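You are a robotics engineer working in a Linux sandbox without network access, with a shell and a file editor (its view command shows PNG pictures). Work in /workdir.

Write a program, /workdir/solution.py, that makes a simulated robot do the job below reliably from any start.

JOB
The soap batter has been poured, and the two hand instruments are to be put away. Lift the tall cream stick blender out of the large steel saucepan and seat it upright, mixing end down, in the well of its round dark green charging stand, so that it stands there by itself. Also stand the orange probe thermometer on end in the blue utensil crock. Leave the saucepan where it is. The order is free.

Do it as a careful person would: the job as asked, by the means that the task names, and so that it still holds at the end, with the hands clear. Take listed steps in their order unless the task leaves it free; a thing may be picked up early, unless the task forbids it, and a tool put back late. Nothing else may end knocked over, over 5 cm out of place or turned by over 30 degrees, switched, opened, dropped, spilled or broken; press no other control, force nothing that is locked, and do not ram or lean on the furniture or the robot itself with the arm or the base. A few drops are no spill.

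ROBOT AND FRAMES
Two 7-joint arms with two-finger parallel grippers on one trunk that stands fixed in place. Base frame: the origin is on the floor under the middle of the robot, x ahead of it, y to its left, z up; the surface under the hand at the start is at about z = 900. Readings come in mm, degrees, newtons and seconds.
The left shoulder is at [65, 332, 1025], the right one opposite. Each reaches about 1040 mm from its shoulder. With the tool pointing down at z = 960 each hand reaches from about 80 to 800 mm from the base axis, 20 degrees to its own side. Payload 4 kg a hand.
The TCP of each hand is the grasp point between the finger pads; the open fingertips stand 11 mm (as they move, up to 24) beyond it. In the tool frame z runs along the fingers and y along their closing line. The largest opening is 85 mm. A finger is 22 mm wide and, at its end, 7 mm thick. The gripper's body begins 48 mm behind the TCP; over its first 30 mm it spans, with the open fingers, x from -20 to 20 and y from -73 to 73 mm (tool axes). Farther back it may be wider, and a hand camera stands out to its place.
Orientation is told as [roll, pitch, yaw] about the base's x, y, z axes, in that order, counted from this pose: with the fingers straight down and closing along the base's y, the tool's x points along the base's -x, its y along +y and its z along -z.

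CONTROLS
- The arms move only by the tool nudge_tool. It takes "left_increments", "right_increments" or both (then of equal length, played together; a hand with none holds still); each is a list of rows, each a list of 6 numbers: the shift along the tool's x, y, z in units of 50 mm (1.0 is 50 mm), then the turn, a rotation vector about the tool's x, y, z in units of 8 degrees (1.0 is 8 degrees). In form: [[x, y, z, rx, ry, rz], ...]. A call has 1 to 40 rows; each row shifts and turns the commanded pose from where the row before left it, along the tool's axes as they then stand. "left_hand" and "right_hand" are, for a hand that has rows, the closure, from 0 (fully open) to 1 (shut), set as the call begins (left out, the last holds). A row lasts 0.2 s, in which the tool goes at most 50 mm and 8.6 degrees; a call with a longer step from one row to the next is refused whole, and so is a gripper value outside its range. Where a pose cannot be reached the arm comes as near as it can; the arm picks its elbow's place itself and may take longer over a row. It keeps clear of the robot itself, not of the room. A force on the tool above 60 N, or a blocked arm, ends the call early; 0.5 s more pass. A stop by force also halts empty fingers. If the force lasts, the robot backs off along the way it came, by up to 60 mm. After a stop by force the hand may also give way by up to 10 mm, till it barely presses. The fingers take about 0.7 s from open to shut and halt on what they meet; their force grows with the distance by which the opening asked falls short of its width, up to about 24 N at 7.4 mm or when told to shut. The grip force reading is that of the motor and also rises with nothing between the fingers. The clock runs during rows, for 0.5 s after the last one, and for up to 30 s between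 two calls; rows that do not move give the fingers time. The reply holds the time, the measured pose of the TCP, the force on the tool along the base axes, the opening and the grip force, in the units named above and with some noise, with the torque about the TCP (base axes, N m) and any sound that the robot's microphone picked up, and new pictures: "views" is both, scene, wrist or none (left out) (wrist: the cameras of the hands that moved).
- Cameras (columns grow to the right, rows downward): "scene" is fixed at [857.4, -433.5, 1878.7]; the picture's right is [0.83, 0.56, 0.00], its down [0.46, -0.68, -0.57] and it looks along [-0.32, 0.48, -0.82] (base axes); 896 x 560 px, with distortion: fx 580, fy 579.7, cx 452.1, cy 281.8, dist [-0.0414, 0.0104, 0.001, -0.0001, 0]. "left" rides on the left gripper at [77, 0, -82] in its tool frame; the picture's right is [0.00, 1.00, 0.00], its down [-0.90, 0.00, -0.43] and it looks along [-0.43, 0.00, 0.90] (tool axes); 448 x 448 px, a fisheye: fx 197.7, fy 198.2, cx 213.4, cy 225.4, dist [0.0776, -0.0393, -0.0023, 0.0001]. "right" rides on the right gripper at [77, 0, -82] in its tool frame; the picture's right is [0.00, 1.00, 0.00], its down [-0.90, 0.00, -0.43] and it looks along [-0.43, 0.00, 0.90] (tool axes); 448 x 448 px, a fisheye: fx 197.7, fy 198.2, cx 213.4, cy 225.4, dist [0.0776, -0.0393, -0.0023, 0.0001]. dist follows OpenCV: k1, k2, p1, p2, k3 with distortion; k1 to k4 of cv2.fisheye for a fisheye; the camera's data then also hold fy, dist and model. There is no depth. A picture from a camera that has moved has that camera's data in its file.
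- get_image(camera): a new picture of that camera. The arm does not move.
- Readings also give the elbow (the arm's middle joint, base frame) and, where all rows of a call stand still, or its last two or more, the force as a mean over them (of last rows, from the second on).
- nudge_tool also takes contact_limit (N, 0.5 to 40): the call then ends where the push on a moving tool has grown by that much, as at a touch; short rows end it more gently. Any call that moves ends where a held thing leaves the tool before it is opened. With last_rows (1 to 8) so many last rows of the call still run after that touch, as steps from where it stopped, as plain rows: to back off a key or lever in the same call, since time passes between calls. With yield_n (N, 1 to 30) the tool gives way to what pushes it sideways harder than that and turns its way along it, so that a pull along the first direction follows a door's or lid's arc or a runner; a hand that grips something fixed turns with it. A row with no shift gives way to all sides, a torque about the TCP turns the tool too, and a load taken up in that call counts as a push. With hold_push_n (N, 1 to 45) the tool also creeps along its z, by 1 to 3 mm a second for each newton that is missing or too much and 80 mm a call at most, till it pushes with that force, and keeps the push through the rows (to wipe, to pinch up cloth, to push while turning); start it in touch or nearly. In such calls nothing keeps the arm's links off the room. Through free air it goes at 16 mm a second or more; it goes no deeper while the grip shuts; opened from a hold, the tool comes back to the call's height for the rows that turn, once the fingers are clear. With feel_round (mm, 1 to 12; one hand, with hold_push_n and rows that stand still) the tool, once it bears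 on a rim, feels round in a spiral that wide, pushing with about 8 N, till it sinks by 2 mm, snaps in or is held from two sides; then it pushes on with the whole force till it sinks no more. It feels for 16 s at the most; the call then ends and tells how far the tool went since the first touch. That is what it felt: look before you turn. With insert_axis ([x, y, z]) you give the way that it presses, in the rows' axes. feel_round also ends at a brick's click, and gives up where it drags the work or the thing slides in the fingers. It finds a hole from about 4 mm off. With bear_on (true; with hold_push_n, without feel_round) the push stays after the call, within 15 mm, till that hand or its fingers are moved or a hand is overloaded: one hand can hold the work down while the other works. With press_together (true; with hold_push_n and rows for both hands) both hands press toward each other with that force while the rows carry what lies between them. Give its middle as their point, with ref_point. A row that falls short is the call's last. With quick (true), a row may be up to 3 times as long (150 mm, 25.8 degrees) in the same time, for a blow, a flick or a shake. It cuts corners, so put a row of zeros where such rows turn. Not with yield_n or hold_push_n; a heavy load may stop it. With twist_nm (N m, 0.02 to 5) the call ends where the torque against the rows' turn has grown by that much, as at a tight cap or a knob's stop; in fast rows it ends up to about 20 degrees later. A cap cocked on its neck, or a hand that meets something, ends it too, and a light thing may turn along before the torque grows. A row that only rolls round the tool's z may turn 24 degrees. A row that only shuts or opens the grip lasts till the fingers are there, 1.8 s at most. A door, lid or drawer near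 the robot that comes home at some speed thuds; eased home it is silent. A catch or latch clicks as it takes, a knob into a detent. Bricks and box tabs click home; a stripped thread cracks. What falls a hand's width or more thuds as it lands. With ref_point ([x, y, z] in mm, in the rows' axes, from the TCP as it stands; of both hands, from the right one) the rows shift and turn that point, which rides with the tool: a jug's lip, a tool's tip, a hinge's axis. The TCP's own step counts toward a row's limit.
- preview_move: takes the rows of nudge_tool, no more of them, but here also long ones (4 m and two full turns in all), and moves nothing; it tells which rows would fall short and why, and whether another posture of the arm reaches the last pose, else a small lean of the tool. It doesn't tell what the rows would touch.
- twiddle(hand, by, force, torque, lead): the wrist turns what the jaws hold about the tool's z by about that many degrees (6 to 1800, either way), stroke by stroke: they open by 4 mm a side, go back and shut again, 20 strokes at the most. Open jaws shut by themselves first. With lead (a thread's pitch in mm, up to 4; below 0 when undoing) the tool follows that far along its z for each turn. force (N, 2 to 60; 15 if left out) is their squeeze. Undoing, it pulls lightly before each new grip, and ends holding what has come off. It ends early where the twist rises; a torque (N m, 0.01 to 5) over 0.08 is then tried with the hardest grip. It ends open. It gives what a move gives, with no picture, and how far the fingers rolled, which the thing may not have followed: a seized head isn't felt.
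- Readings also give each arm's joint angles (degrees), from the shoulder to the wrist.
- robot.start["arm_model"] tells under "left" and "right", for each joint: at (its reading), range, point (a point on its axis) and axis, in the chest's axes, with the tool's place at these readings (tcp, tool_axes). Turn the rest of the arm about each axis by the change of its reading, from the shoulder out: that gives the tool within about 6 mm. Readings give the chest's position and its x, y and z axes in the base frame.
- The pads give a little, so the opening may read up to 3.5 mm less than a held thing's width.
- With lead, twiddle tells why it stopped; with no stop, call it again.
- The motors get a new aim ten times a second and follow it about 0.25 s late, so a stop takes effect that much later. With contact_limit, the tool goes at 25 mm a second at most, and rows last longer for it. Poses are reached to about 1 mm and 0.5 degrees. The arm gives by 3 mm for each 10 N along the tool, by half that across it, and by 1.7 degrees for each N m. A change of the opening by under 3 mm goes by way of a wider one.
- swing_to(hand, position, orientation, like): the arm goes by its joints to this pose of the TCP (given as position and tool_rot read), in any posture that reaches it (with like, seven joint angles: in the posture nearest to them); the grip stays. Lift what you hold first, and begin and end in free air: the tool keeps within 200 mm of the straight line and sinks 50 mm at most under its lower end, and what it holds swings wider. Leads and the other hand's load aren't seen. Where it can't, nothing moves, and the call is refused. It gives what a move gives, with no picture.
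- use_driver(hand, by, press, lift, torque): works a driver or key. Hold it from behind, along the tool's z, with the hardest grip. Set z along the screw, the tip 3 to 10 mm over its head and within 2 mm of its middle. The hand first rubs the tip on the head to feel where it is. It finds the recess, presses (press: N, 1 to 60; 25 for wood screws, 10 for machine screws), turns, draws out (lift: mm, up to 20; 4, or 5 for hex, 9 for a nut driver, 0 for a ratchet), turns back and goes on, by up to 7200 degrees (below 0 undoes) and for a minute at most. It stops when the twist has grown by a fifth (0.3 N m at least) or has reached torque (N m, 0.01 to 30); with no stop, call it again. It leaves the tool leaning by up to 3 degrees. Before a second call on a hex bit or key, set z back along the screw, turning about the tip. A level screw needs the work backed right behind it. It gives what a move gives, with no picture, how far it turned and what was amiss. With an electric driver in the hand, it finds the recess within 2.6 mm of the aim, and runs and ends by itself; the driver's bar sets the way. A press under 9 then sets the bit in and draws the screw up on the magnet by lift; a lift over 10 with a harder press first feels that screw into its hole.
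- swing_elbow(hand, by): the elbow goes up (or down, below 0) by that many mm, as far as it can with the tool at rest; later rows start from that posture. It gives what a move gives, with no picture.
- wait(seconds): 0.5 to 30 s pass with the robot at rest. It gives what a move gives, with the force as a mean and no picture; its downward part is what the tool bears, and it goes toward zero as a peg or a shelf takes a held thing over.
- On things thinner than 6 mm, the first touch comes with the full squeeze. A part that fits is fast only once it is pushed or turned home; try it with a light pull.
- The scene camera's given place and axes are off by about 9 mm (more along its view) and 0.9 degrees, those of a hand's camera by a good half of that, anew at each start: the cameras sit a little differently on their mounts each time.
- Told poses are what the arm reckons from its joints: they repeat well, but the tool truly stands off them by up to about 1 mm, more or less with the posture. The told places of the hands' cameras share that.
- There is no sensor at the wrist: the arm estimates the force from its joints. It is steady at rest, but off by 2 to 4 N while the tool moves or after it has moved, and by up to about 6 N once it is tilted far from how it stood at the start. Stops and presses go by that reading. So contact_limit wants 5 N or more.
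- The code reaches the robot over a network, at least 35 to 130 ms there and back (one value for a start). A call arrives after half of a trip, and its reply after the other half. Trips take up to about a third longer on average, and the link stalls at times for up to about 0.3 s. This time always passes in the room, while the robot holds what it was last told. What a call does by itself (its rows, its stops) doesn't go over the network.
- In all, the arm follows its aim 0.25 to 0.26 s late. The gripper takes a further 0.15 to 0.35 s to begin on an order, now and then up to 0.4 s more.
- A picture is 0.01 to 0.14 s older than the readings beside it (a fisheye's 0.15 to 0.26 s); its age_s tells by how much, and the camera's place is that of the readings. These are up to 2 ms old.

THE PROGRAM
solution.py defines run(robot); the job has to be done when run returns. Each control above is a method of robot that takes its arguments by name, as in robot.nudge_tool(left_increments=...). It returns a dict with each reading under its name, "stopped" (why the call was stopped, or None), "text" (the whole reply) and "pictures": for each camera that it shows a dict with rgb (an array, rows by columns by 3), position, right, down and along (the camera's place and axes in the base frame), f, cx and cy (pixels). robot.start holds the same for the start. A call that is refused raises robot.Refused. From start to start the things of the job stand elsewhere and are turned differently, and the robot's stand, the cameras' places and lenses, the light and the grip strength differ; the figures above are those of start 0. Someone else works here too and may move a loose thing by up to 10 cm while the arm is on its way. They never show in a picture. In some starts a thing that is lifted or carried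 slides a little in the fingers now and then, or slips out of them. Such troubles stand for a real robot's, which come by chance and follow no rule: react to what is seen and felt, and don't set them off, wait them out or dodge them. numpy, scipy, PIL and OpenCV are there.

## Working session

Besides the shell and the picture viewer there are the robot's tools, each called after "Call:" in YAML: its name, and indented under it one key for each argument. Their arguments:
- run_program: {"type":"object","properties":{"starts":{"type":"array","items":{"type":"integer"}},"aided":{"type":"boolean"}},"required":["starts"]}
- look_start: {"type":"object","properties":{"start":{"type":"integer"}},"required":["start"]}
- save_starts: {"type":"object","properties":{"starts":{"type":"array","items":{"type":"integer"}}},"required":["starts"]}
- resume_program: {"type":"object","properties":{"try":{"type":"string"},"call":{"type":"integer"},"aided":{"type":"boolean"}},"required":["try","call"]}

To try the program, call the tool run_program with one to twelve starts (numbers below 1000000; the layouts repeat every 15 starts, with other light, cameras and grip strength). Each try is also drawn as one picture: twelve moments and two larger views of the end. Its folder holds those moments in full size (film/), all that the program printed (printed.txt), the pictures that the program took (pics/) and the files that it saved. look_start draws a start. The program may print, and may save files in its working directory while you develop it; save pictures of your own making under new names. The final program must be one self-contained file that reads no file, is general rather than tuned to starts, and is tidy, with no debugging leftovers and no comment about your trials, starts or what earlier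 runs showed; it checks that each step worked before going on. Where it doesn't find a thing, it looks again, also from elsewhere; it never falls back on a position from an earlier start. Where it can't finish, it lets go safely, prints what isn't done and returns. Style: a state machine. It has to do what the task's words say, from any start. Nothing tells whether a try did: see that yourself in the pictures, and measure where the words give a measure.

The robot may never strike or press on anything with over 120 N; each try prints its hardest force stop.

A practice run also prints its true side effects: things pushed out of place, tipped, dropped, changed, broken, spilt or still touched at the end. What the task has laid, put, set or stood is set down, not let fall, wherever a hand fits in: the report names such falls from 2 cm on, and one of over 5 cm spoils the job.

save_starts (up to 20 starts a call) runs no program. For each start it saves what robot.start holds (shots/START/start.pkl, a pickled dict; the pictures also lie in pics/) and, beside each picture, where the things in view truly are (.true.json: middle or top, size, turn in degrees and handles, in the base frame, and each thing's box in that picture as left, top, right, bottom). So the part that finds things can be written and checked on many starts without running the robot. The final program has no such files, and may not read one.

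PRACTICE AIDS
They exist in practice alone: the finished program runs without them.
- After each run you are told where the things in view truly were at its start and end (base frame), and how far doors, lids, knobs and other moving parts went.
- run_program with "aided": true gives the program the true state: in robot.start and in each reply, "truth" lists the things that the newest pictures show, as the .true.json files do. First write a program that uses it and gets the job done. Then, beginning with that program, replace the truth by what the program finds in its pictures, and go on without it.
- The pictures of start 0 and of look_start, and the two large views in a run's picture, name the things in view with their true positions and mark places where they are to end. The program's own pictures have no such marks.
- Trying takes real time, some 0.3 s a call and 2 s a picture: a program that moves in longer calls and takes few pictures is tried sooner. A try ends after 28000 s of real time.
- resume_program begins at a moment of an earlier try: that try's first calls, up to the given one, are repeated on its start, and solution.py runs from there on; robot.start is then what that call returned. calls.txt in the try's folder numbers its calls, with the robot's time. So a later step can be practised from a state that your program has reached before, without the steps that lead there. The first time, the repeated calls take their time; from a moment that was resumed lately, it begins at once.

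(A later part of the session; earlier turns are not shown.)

Call:
run_program:
  starts: [110,113,114,115,116,117,118,119,120,121,122,123]
  aided: true

```text
start 110: the program ran to its end; ended at 191 s after 135 calls; force stops 0; side effects: none; picture: runs/017_start110/film.png
truly, at the start (base frame, mm): cordless stick blender middle [825.0, 265.0, 1085.0], turned -90.0 degrees; blender's charging stand middle [675.0, -107.0, 920.0], turned -90.0 degrees; probe thermometer middle [713.0, -316.0, 909.0], turned -112.0 degrees; utensil crock middle [513.0, 208.0, 980.0], turned -107.0 degrees; saucepan of soap batter middle [835.0, 335.0, 963.0], turned -90.0 degrees
truly, at the end (base frame, mm): cordless stick blender middle [675.0, -108.0, 1092.0], turned -117.0 degrees; blender's charging stand middle [675.0, -107.0, 920.0], turned -90.0 degrees; probe thermometer middle [550.0, 219.0, 1016.0], turned 27.0 degrees; utensil crock middle [513.0, 208.0, 980.0], turned -107.0 degrees; saucepan of soap batter middle [835.0, 335.0, 963.0], turned -90.0 degrees; blender's run key middle [675.0, -108.0, 1272.0], slid to -0.0 (shut 0.0, open 2.0); blender's charging stand cord middle [736.0, -208.0, 938.0]
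truly, parts that move: blender's run key slides from 0 (shut) to 2 (open) mm: -0 at the start, -0 to -0 on the way, -0 at the end; thermometer's on/off key slides from 0 (shut) to 2 (open) mm: -0 at the start, -0 to -0 on the way, -0 at the end

start 113: the program ran to its end; ended at 322 s after 219 calls; force stops 0; side effects: none; picture: runs/017_start113/film.png
truly, at the start (base frame, mm): cordless stick blender middle [848.0, 286.0, 1085.0], turned 17.0 degrees; blender's charging stand middle [725.0, -157.0, 920.0], turned -90.0 degrees; probe thermometer middle [463.0, -299.0, 909.0], turned 81.0 degrees; utensil crock middle [552.0, -79.0, 980.0], turned 19.0 degrees; saucepan of soap batter middle [777.0, 275.0, 963.0], turned 17.0 degrees; thermometer's on/off key middle [477.0, -211.0, 917.0], slid to -0.0 (shut 0.0, open 2.0)
truly, at the end (base frame, mm): cordless stick blender middle [725.0, -157.0, 1092.0], turned -13.0 degrees; blender's charging stand middle [725.0, -157.0, 920.0], turned -90.0 degrees; probe thermometer middle [548.0, -48.0, 1016.0], turned 92.0 degrees; utensil crock middle [552.0, -79.0, 980.0], turned 19.0 degrees; saucepan of soap batter middle [777.0, 276.0, 963.0], turned 17.0 degrees; blender's run key middle [725.0, -157.0, 1272.0], slid to -0.0 (shut 0.0, open 2.0); blender's charging stand cord middle [786.0, -258.0, 938.0]; blender's charging stand plug middle [879.0, -310.0, 921.0], turned -90.0 degrees
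truly, parts that move: thermometer's on/off key slides from 0 (shut) to 2 (open) mm: -0 at the start, -0 to -0 on the way, -0 at the end; blender's run key slides from 0 (shut) to 2 (open) mm: -0 at the start, -0 to -0 on the way, -0 at the end
grip_thermometer: the thermometer is not seen where it lay
carry_thermometer: the right hand did not get to its goal (stopped in row 6 (right hand): the held thing left the tool; the commanded pose is now the measured one)

start 114: the program ran to its end; ended at 149 s after 105 calls; force stops 0; side effects: none; picture: runs/017_start114/film.png
truly, at the start (base frame, mm): cordless stick blender middle [798.0, 253.0, 1085.0], turned -90.0 degrees; blender's charging stand middle [725.0, -107.0, 920.0], turned -90.0 degrees; probe thermometer middle [679.0, -360.0, 909.0], turned 160.0 degrees; utensil crock middle [515.0, 279.0, 980.0], turned -1.0 degrees; saucepan of soap batter middle [809.0, 324.0, 963.0], turned -90.0 degrees
truly, at the end (base frame, mm): cordless stick blender middle [725.0, -110.0, 1093.0], turned -115.0 degrees; blender's charging stand middle [725.0, -107.0, 920.0], turned -90.0 degrees; probe thermometer middle [497.0, 246.0, 1015.0], turned -125.0 degrees; utensil crock middle [515.0, 279.0, 980.0], turned -1.0 degrees; saucepan of soap batter middle [809.0, 324.0, 963.0], turned -90.0 degrees; blender's run key middle [725.0, -110.0, 1272.0], slid to -0.0 (shut 0.0, open 2.0); blender's charging stand cord middle [786.0, -208.0, 938.0]; blender's charging stand plug middle [879.0, -260.0, 921.0], turned -90.0 degrees
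truly, parts that move: blender's run key slides from 0 (shut) to 2 (open) mm: -0 at the start, -0 to -0 on the way, -0 at the end; thermometer's on/off key slides from 0 (shut) to 2 (open) mm: -0 at the start, -0 to -0 on the way, -0 at the end

start 115: the program ran to its end; ended at 145 s after 105 calls; force stops 0; side effects: none; picture: runs/017_start115/film.png
truly, at the start (base frame, mm): cordless stick blender middle [762.0, 359.0, 1085.0], turned -30.0 degrees; blender's charging stand middle [675.0, -57.0, 920.0], turned -90.0 degrees; probe thermometer middle [476.0, -72.0, 909.0], turned 136.0 degrees; utensil crock middle [574.0, 109.0, 980.0], turned 20.0 degrees; saucepan of soap batter middle [706.0, 403.0, 963.0], turned -30.0 degrees; thermometer's on/off key middle [412.0, -10.0, 917.0], slid to -0.0 (shut 0.0, open 2.0)
truly, at the end (base frame, mm): cordless stick blender middle [672.0, -56.0, 1092.0], turned -60.0 degrees; blender's charging stand middle [675.0, -57.0, 920.0], turned -90.0 degrees; probe thermometer middle [605.0, 133.0, 1016.0], turned 44.0 degrees; utensil crock middle [574.0, 109.0, 980.0], turned 20.0 degrees; saucepan of soap batter middle [706.0, 403.0, 963.0], turned -30.0 degrees; blender's run key middle [672.0, -56.0, 1272.0], slid to -0.0 (shut 0.0, open 2.0); thermometer's on/off key middle [604.0, 132.0, 1105.0], slid to -0.0 (shut 0.0, open 2.0); blender's charging stand cord middle [736.0, -158.0, 938.0]; blender's charging stand plug middle [829.0, -210.0, 921.0], turned -90.0 degrees; whisk middle [950.0, -365.0, 927.0], turned 0.0 degrees
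truly, parts that move: thermometer's on/off key slides from 0 (shut) to 2 (open) mm: -0 at the start, -0 to -0 on the way, -0 at the end; blender's run key slides from 0 (shut) to 2 (open) mm: -0 at the start, -0 to -0 on the way, -0 at the end

start 116: the program ran to its end; ended at 236 s after 163 calls; force stops 0; side effects: none; picture: runs/017_start116/film.png
truly, at the start (base frame, mm): cordless stick blender middle [753.0, 386.0, 1085.0], turned 3.0 degrees; blender's charging stand middle [675.0, -107.0, 920.0], turned -90.0 degrees; probe thermometer middle [493.0, -219.0, 909.0], turned -129.0 degrees; utensil crock middle [753.0, 41.0, 980.0], turned -92.0 degrees; saucepan of soap batter middle [682.0, 393.0, 963.0], turned 3.0 degrees; thermometer's on/off key middle [437.0, -287.0, 917.0], slid to -0.0 (shut 0.0, open 2.0)
truly, at the end (base frame, mm): cordless stick blender middle [675.0, -109.0, 1092.0], turned -42.0 degrees; blender's charging stand middle [675.0, -107.0, 920.0], turned -90.0 degrees; probe thermometer middle [724.0, 16.0, 1016.0], turned -138.0 degrees; utensil crock middle [753.0, 41.0, 980.0], turned -92.0 degrees; saucepan of soap batter middle [682.0, 393.0, 963.0], turned 3.0 degrees; blender's run key middle [675.0, -109.0, 1272.0], slid to -0.0 (shut 0.0, open 2.0); blender's charging stand cord middle [736.0, -208.0, 938.0]; blender's charging stand plug middle [829.0, -260.0, 921.0], turned -90.0 degrees
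truly, parts that move: thermometer's on/off key slides from 0 (shut) to 2 (open) mm: -0 at the start, -0 to -0 on the way, -0 at the end; blender's run key slides from 0 (shut) to 2 (open) mm: -0 at the start, -0 to -0 on the way, -0 at the end; kitchen scale tare button slides from 0 (shut) to 2 (open) mm: -0 at the start, -0 to -0 on the way, -0 at the end
lift_thermometer: the thermometer has left the fingers
lift_blender: the blender has left the fingers

start 117: the program ran to its end; ended at 216 s after 135 calls; force stops 0; side effects: none; picture: runs/017_start117/film.png
truly, at the start (base frame, mm): cordless stick blender middle [840.0, 206.0, 1085.0], turned 23.0 degrees; blender's charging stand middle [725.0, -257.0, 920.0], turned -90.0 degrees; probe thermometer middle [524.0, -253.0, 909.0], turned -175.0 degrees; utensil crock middle [478.0, -142.0, 980.0], turned -169.0 degrees; saucepan of soap batter middle [771.0, 187.0, 963.0], turned 23.0 degrees; thermometer's on/off key middle [436.0, -261.0, 917.0], slid to -0.0 (shut 0.0, open 2.0)
truly, at the end (base frame, mm): cordless stick blender middle [724.0, -261.0, 1092.0], turned -9.0 degrees; blender's charging stand middle [725.0, -257.0, 920.0], turned -90.0 degrees; probe thermometer middle [442.0, -129.0, 1016.0], turned 160.0 degrees; utensil crock middle [478.0, -142.0, 980.0], turned -169.0 degrees; saucepan of soap batter middle [771.0, 187.0, 963.0], turned 23.0 degrees; blender's run key middle [724.0, -261.0, 1272.0], slid to -0.0 (shut 0.0, open 2.0); blender's charging stand cord middle [786.0, -358.0, 938.0]
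truly, parts that move: thermometer's on/off key slides from 0 (shut) to 2 (open) mm: -0 at the start, -0 to -0 on the way, -0 at the end; blender's run key slides from 0 (shut) to 2 (open) mm: -0 at the start, -0 to -0 on the way, -0 at the end
grip_thermometer: the thermometer is not seen where it lay

start 118: the program ran to its end; ended at 162 s after 109 calls; force stops 0; side effects: none; picture: runs/017_start118/film.png
truly, at the start (base frame, mm): cordless stick blender middle [832.0, 241.0, 1085.0], turned -38.0 degrees; blender's charging stand middle [725.0, -157.0, 920.0], turned -90.0 degrees; probe thermometer middle [684.0, -347.0, 909.0], turned -116.0 degrees; utensil crock middle [474.0, -4.0, 980.0], turned -85.0 degrees; saucepan of soap batter middle [783.0, 293.0, 963.0], turned -38.0 degrees
truly, at the end (base frame, mm): cordless stick blender middle [725.0, -159.0, 1092.0], turned -66.0 degrees; blender's charging stand middle [725.0, -157.0, 920.0], turned -90.0 degrees; probe thermometer middle [510.0, -18.0, 1016.0], turned -8.0 degrees; utensil crock middle [474.0, -4.0, 980.0], turned -85.0 degrees; saucepan of soap batter middle [783.0, 293.0, 963.0], turned -38.0 degrees; blender's run key middle [725.0, -159.0, 1272.0], slid to -0.0 (shut 0.0, open 2.0); blender's charging stand cord middle [786.0, -258.0, 938.0]; blender's charging stand plug middle [879.0, -310.0, 921.0], turned -90.0 degrees
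truly, parts that move: thermometer's on/off key slides from 0 (shut) to 2 (open) mm: -0 at the start, -0 to -0 on the way, -0 at the end; blender's run key slides from 0 (shut) to 2 (open) mm: -0 at the start, -0 to -0 on the way, -0 at the end

start 119: the program ran to its end; ended at 155 s after 110 calls; force stops 0; side effects: none; picture: runs/017_start119/film.png
truly, at the start (base frame, mm): cordless stick blender middle [825.0, 265.0, 1085.0], turned -90.0 degrees; blender's charging stand middle [675.0, -107.0, 920.0], turned -90.0 degrees; probe thermometer middle [477.0, -344.0, 909.0], turned 149.0 degrees; utensil crock middle [605.0, 248.0, 980.0], turned 112.0 degrees; saucepan of soap batter middle [835.0, 335.0, 963.0], turned -90.0 degrees; thermometer's on/off key middle [401.0, -299.0, 917.0], slid to -0.0 (shut 0.0, open 2.0)
truly, at the end (base frame, mm): cordless stick blender middle [675.0, -109.0, 1092.0], turned -120.0 degrees; blender's charging stand middle [675.0, -107.0, 920.0], turned -90.0 degrees; probe thermometer middle [575.0, 223.0, 1016.0], turned -154.0 degrees; utensil crock middle [605.0, 248.0, 980.0], turned 112.0 degrees; saucepan of soap batter middle [835.0, 335.0, 963.0], turned -90.0 degrees; blender's run key middle [675.0, -109.0, 1272.0], slid to -0.0 (shut 0.0, open 2.0); blender's charging stand cord middle [736.0, -208.0, 938.0]; blender's charging stand plug middle [829.0, -260.0, 921.0], turned -90.0 degrees
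truly, parts that move: thermometer's on/off key slides from 0 (shut) to 2 (open) mm: -0 at the start, -0 to -0 on the way, -0 at the end; blender's run key slides from 0 (shut) to 2 (open) mm: -0 at the start, -0 to -0 on the way, -0 at the end

start 120: the program ran to its end; ended at 153 s after 105 calls; force stops 0; side effects: none; picture: runs/017_start120/film.png
truly, at the start (base frame, mm): cordless stick blender middle [812.0, 372.0, 1085.0], turned -7.0 degrees; blender's charging stand middle [675.0, -57.0, 920.0], turned -90.0 degrees; probe thermometer middle [486.0, -283.0, 909.0], turned -2.0 degrees; utensil crock middle [461.0, 102.0, 980.0], turned 175.0 degrees; saucepan of soap batter middle [743.0, 391.0, 963.0], turned -7.0 degrees; thermometer's on/off key middle [575.0, -286.0, 917.0], slid to -0.0 (shut 0.0, open 2.0)
truly, at the end (base frame, mm): cordless stick blender middle [677.0, -57.0, 1092.0], turned -42.0 degrees; blender's charging stand middle [675.0, -57.0, 920.0], turned -90.0 degrees; probe thermometer middle [467.0, 64.0, 1016.0], turned -75.0 degrees; utensil crock middle [461.0, 102.0, 980.0], turned 175.0 degrees; saucepan of soap batter middle [743.0, 391.0, 963.0], turned -7.0 degrees; blender's run key middle [677.0, -57.0, 1272.0], slid to -0.0 (shut 0.0, open 2.0); thermometer's on/off key middle [470.0, 50.0, 1104.0], slid to -0.0 (shut 0.0, open 2.0); blender's charging stand cord middle [736.0, -158.0, 938.0]; blender's charging stand plug middle [829.0, -210.0, 921.0], turned -90.0 degrees; whisk middle [950.0, -365.0, 927.0], turned 0.0 degrees; spatula with a wooden handle middle [885.0, -35.0, 906.0], turned -178.0 degrees; ladle middle [910.0, -480.0, 944.0], turned 0.0 degrees
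truly, parts that move: thermometer's on/off key slides from 0 (shut) to 2 (open) mm: -0 at the start, -0 to -0 on the way, -0 at the end; blender's run key slides from 0 (shut) to 2 (open) mm: -0 at the start, -0 to -0 on the way, -0 at the end

start 121: the program ran to its end; ended at 180 s after 131 calls; force stops 0; side effects: none; picture: runs/017_start121/film.png
truly, at the start (base frame, mm): cordless stick blender middle [800.0, 285.0, 1085.0], turned -51.0 degrees; blender's charging stand middle [775.0, -107.0, 920.0], turned -90.0 degrees; probe thermometer middle [633.0, -284.0, 909.0], turned -40.0 degrees; utensil crock middle [549.0, -7.0, 980.0], turned -127.0 degrees; saucepan of soap batter middle [764.0, 346.0, 963.0], turned -51.0 degrees
truly, at the end (base frame, mm): cordless stick blender middle [775.0, -106.0, 1093.0], turned -78.0 degrees; blender's charging stand middle [775.0, -107.0, 920.0], turned -90.0 degrees; probe thermometer middle [542.0, -45.0, 1016.0], turned -105.0 degrees; utensil crock middle [549.0, -7.0, 980.0], turned -127.0 degrees; saucepan of soap batter middle [764.0, 346.0, 963.0], turned -51.0 degrees; blender's run key middle [775.0, -106.0, 1272.0], slid to -0.0 (shut 0.0, open 2.0); thermometer's on/off key middle [539.0, -60.0, 1104.0], slid to -0.0 (shut 0.0, open 2.0); blender's charging stand cord middle [836.0, -208.0, 938.0]; blender's charging stand plug middle [929.0, -260.0, 921.0], turned -90.0 degrees
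truly, parts that move: blender's run key slides from 0 (shut) to 2 (open) mm: -0 at the start, -0 to -0 on the way, -0 at the end; thermometer's on/off key slides from 0 (shut) to 2 (open) mm: -0 at the start, -0 to -0 on the way, -0 at the end
grip_thermometer: the thermometer is not seen where it lay

start 122: the program ran to its end; ended at 187 s after 125 calls; force stops 0; side effects: none; picture: runs/017_start122/film.png
truly, at the start (base frame, mm): cordless stick blender middle [728.0, 321.0, 1085.0], turned 21.0 degrees; blender's charging stand middle [675.0, -157.0, 920.0], turned -90.0 degrees; probe thermometer middle [471.0, -434.0, 909.0], turned 108.0 degrees; utensil crock middle [694.0, -7.0, 980.0], turned -172.0 degrees; saucepan of soap batter middle [658.0, 305.0, 963.0], turned 21.0 degrees; thermometer's on/off key middle [444.0, -349.0, 917.0], slid to -0.0 (shut 0.0, open 2.0)
truly, at the end (base frame, mm): cordless stick blender middle [678.0, -159.0, 1092.0], turned -12.0 degrees; blender's charging stand middle [675.0, -157.0, 920.0], turned -90.0 degrees; probe thermometer middle [713.0, 26.0, 1016.0], turned 60.0 degrees; utensil crock middle [694.0, -7.0, 980.0], turned -172.0 degrees; saucepan of soap batter middle [658.0, 305.0, 963.0], turned 21.0 degrees; blender's run key middle [678.0, -159.0, 1272.0], slid to -0.0 (shut 0.0, open 2.0); blender's charging stand cord middle [736.0, -258.0, 938.0]
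truly, parts that move: thermometer's on/off key slides from 0 (shut) to 2 (open) mm: -0 at the start, -0 to -0 on the way, -0 at the end; blender's run key slides from 0 (shut) to 2 (open) mm: -0 at the start, -0 to -0 on the way, -0 at the end
grip_thermometer: the thermometer is not seen where it lay

start 123: the program ran to its end; ended at 148 s after 109 calls; force stops 0; side effects: none; picture: runs/017_start123/film.png
truly, at the start (base frame, mm): cordless stick blender middle [693.0, 325.0, 1085.0], turned -74.0 degrees; blender's charging stand middle [675.0, -107.0, 920.0], turned -90.0 degrees; probe thermometer middle [423.0, -175.0, 909.0], turned -65.0 degrees; utensil crock middle [640.0, 39.0, 980.0], turned -73.0 degrees; saucepan of soap batter middle [684.0, 396.0, 963.0], turned -74.0 degrees; thermometer's on/off key middle [461.0, -255.0, 917.0], slid to -0.0 (shut 0.0, open 2.0)
truly, at the end (base frame, mm): cordless stick blender middle [677.0, -107.0, 1092.0], turned -109.0 degrees; blender's charging stand middle [675.0, -107.0, 920.0], turned -90.0 degrees; probe thermometer middle [678.0, 37.0, 1016.0], turned -2.0 degrees; utensil crock middle [640.0, 39.0, 980.0], turned -73.0 degrees; saucepan of soap batter middle [684.0, 396.0, 963.0], turned -74.0 degrees; blender's run key middle [677.0, -107.0, 1272.0], slid to -0.0 (shut 0.0, open 2.0); blender's charging stand cord middle [736.0, -208.0, 938.0]
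truly, parts that move: thermometer's on/off key slides from 0 (shut) to 2 (open) mm: -0 at the start, -0 to -0 on the way, -0 at the end; blender's run key slides from 0 (shut) to 2 (open) mm: -0 at the start, -0 to -0 on the way, -0 at the end
```

```bash
cd /workdir/runs; cat > ../dev/brief.sh <<'EOF'
for d in "$@"; do echo "== $d"; awk '/^[0-9]/{printf "%s %s; ", $1, $2; next} /REFUSED/{printf "[REFUSED] "; next} /touch/{printf "[%s] ", substr($0,7); next} {n=split($0,a," "); for(i=1;i<=n;i++) if (a[i] ~ /^R!/ && $2>3) printf "(%s) ", a[i]} END{print ""}' /workdir/runs/$d/trace.txt | sed 's/_thermometer/_th/g; s/_blender/_bl/g'; done
EOF
sh ../dev/brief.sh 017_start110 017_start113 017_start117 017_start122; grep -A22 "carry_thermometer" 017_start113/trace.txt | cut -c1-230 | head -30
```

```text
== 017_start110
0 take_stock; 1 reach_th; 17 grip_th; 33 lift_th; 39 carry_th; 50 stand_th; [touch True [-0.4  0.1 12.7]] 70 release; 74 take_stock; (R!th2) 76 reach_bl; 95 grip_bl; 110 lift_bl; (R!bl0) 114 put_back; [touch True [-1.5 -0.3 42.1]] 124 release; 130 take_stock; 131 reach_bl; 143 grip_bl; 158 lift_bl; 162 carry_bl; 169 seat_bl; [touch True [-0.6 -0.1  7.5]] 183 release; 189 take_stock; 
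== 017_start113
0 take_stock; 1 reach_th; 32 grip_th; (R!th0) 39 recover; 44 take_stock; 45 reach_th; 64 grip_th; 79 lift_th; 83 carry_th; 86 recover; 88 take_stock; (R!th2) 89 reach_th; 103 grip_th; 120 lift_th; 123 carry_th; 134 stand_th; [touch True [-0.6  0.4 10.9]] 154 release; 158 take_stock; (R!th1) 159 reach_bl; 182 grip_bl; 197 lift_bl; (R!bl0) 202 put_back; [touch True [-1.1  1.1 42.5]] 212 release; 218 take_stock; 219 reach_bl; 225 grip_bl; 240 lift_bl; (R!bl0) 245 put_back; [touch True [-1.2  0.2 42.7]] 255 release; 261 take_stock; 262 reach_bl; 269 grip_bl; 285 lift_bl; 289 carry_bl; 298 seat_bl; [touch True [-0.4  0.   7.1]] 313 release; 320 take_stock; 
== 017_start117
0 take_stock; 1 reach_th; 42 grip_th; (R!th0) 48 recover; 53 take_stock; 54 reach_th; [REFUSED] [REFUSED] 86 grip_th; 101 lift_th; 106 carry_th; 118 stand_th; [touch True [-0.1  0.8  8.9]] 137 release; 142 take_stock; (R!th2) 143 reach_bl; 169 grip_bl; 182 lift_bl; 187 carry_bl; 195 seat_bl; [touch True [ 0.2 -1.3  7.2]] 208 release; 215 take_stock; 
== 017_start122
0 take_stock; 1 reach_th; 28 grip_th; (R!th0) 35 recover; 40 take_stock; 41 reach_th; 61 grip_th; 77 lift_th; 80 carry_th; [REFUSED] 90 stand_th; [touch True [-0.1  0.3 12.5]] 110 release; 114 take_stock; (R!th1) 116 reach_bl; 134 grip_bl; 150 lift_bl; 154 carry_bl; 164 seat_bl; [touch True [-0.3 -0.3  6.9]] 178 release; 185 take_stock; 
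83 carry_thermometer right (30, 1, 0)
86 recover right (30, 1, 0)
88 take_stock right (30, 1, 0)
      look 89 stE[-2  1 -1] crE[0 1 1] blE[-1  2  4] thE[2 1 0] | st:s 0.77/1 st:r 0.54/3 st:l 0.39/1 cr:s 0.67/2 cr:l 0.46/3 bl:s 0.82/0 bl:l 0.27/6 R!th2 th:s 0.62/0
89 reach_thermometer right (30, 1, 0)
103 grip_thermometer right (20, 1, 0)
      look 104 stE[-2  1 -1] crE[0 1 1] blE[-1  2  4] thE[1 1 0] | st:r 0.82/1 st:s 0.74/1 st:l 0.51/1 cr:s 0.56/2 bl:s 0.86/0 th:s 0.62/0 th:r 0.54/0
      look 110 stE[-1  1 -1] crE[0 1 1] blE[-1  2  4] thE[1 0 0] | st:s 0.72/1 st:r 0.60/1 st:l 0.51/1 cr:s 0.56/1 cr:l 0.31/2 bl:s 0.85/0 th:r 0.64/1
      look 115 stE[-1  1 -1] crE[0 1 1] blE[-1  2  4] thE[1 0 0] | st:s 0.77/1 st:l 0.50/1 cr:s 0.58/5 cr:l 0.32/2 bl:s 0.84/0 th:r 0.67/1
120 lift_thermometer right (20, 1, 0)
      look 123 stE[-1  1 -1] crE[0 1 1] blE[-1  2  4] thE[0 0 0] | st:r 0.84/1 st:s 0.76/1 st:l 0.50/1 cr:s 0.68/4 cr:l 0.25/2 bl:s 0.83/0 th:r 0.69/0 th:s 0.36/2
123 carry_thermometer right (20, 1, 0)
134 stand_thermometer right (100, 4.0)
      look 135 stE[-1  1  0] crE[0 1 1] blE[-1  2  3] thE[ 0  0 -2] | st:s 0.76/1 st:l 0.51/1 cr:s 0.61/3 bl:r 0.84/15 bl:s 0.81/0 th:s 1.00/3 th:r 0.75/4 th:l 0.59/8
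      look 141 stE[-1  1  0] crE[0 1 1] blE[-2  3  3] thE[-1  0 -2] | st:s 0.75/1 st:l 0.48/1 cr:s 0.73/2 cr:l 0.25/1 bl:r 0.83/9 bl:s 0.82/0 th:l 0.60/2 th:r 0.53/2 th:s 0.51/2
      look 148 stE[-1  1  0] crE[0 1 1] blE[-3  3  3] thE[-1  0 -1] | st:s 0.82/1 st:l 0.50/1 cr:s 0.61/2 cr:r 0.43/2 bl:s 0.83/0 bl:r 0.64/2 th:s 1.00/0 th:l 0.73/3
      touch True [-0.6  0.4 10.9]
154 release right (100, 4.0)
158 take_stock right (100, 4.0)
      look 159 stE[-1  1  0] crE[0 1 1] blE[-3  3  3] thE[ 107 -261 -107] | st:s 0.75/1 st:l 0.48/1 cr:r 0.87/3 cr:s 0.61/6 bl:s 0.82/0 bl:r 0.75/1 R!th1 th:l 0.57/0
159 reach_blender right 
182 grip_blender left 
      look 183 stE[-1  1  0] crE[0 0 1] blE[-3  3  3] | st:r 0.84/5 st:s 0.72/1 st:l 0.32/4 cr:r 0.88/8 cr:s 0.60/2 bl:s 0.84/0 bl:l 0.69/14 bl:r 0.57/4
      look 188 stE[-1  1  0] crE[0 0 1] blE[-3  2  2] | st:r 0.84/5 st:s 0.78/1 cr:r 0.94/6 cr:s 0.76/11 bl:s 0.83/0 bl:l 0.54/11 bl:r 0.51/3
      look 192 stE[-1  1  0] crE[0 0 1] blE[-3  2  2] | st:r 0.86/4 st:s 0.82/1 cr:r 0.88/6 cr:s 0.70/9 bl:s 0.84/0 bl:r 0.57/1 bl:l 0.50/2
197 lift_blender left 
      look 202 stE[-1  1  0] crE[0 0 1] blE[-2  1  1] | st:r 0.91/4 st:s 0.74/1 cr:r 0.94/6 cr:s 0.68/8 R!bl0 bl:l 0.82/0 bl:s 0.78/4 bl:r 0.42/1
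202 put_back left 
      touch True [-1.1  1.1 42.5]
212 release left 
```

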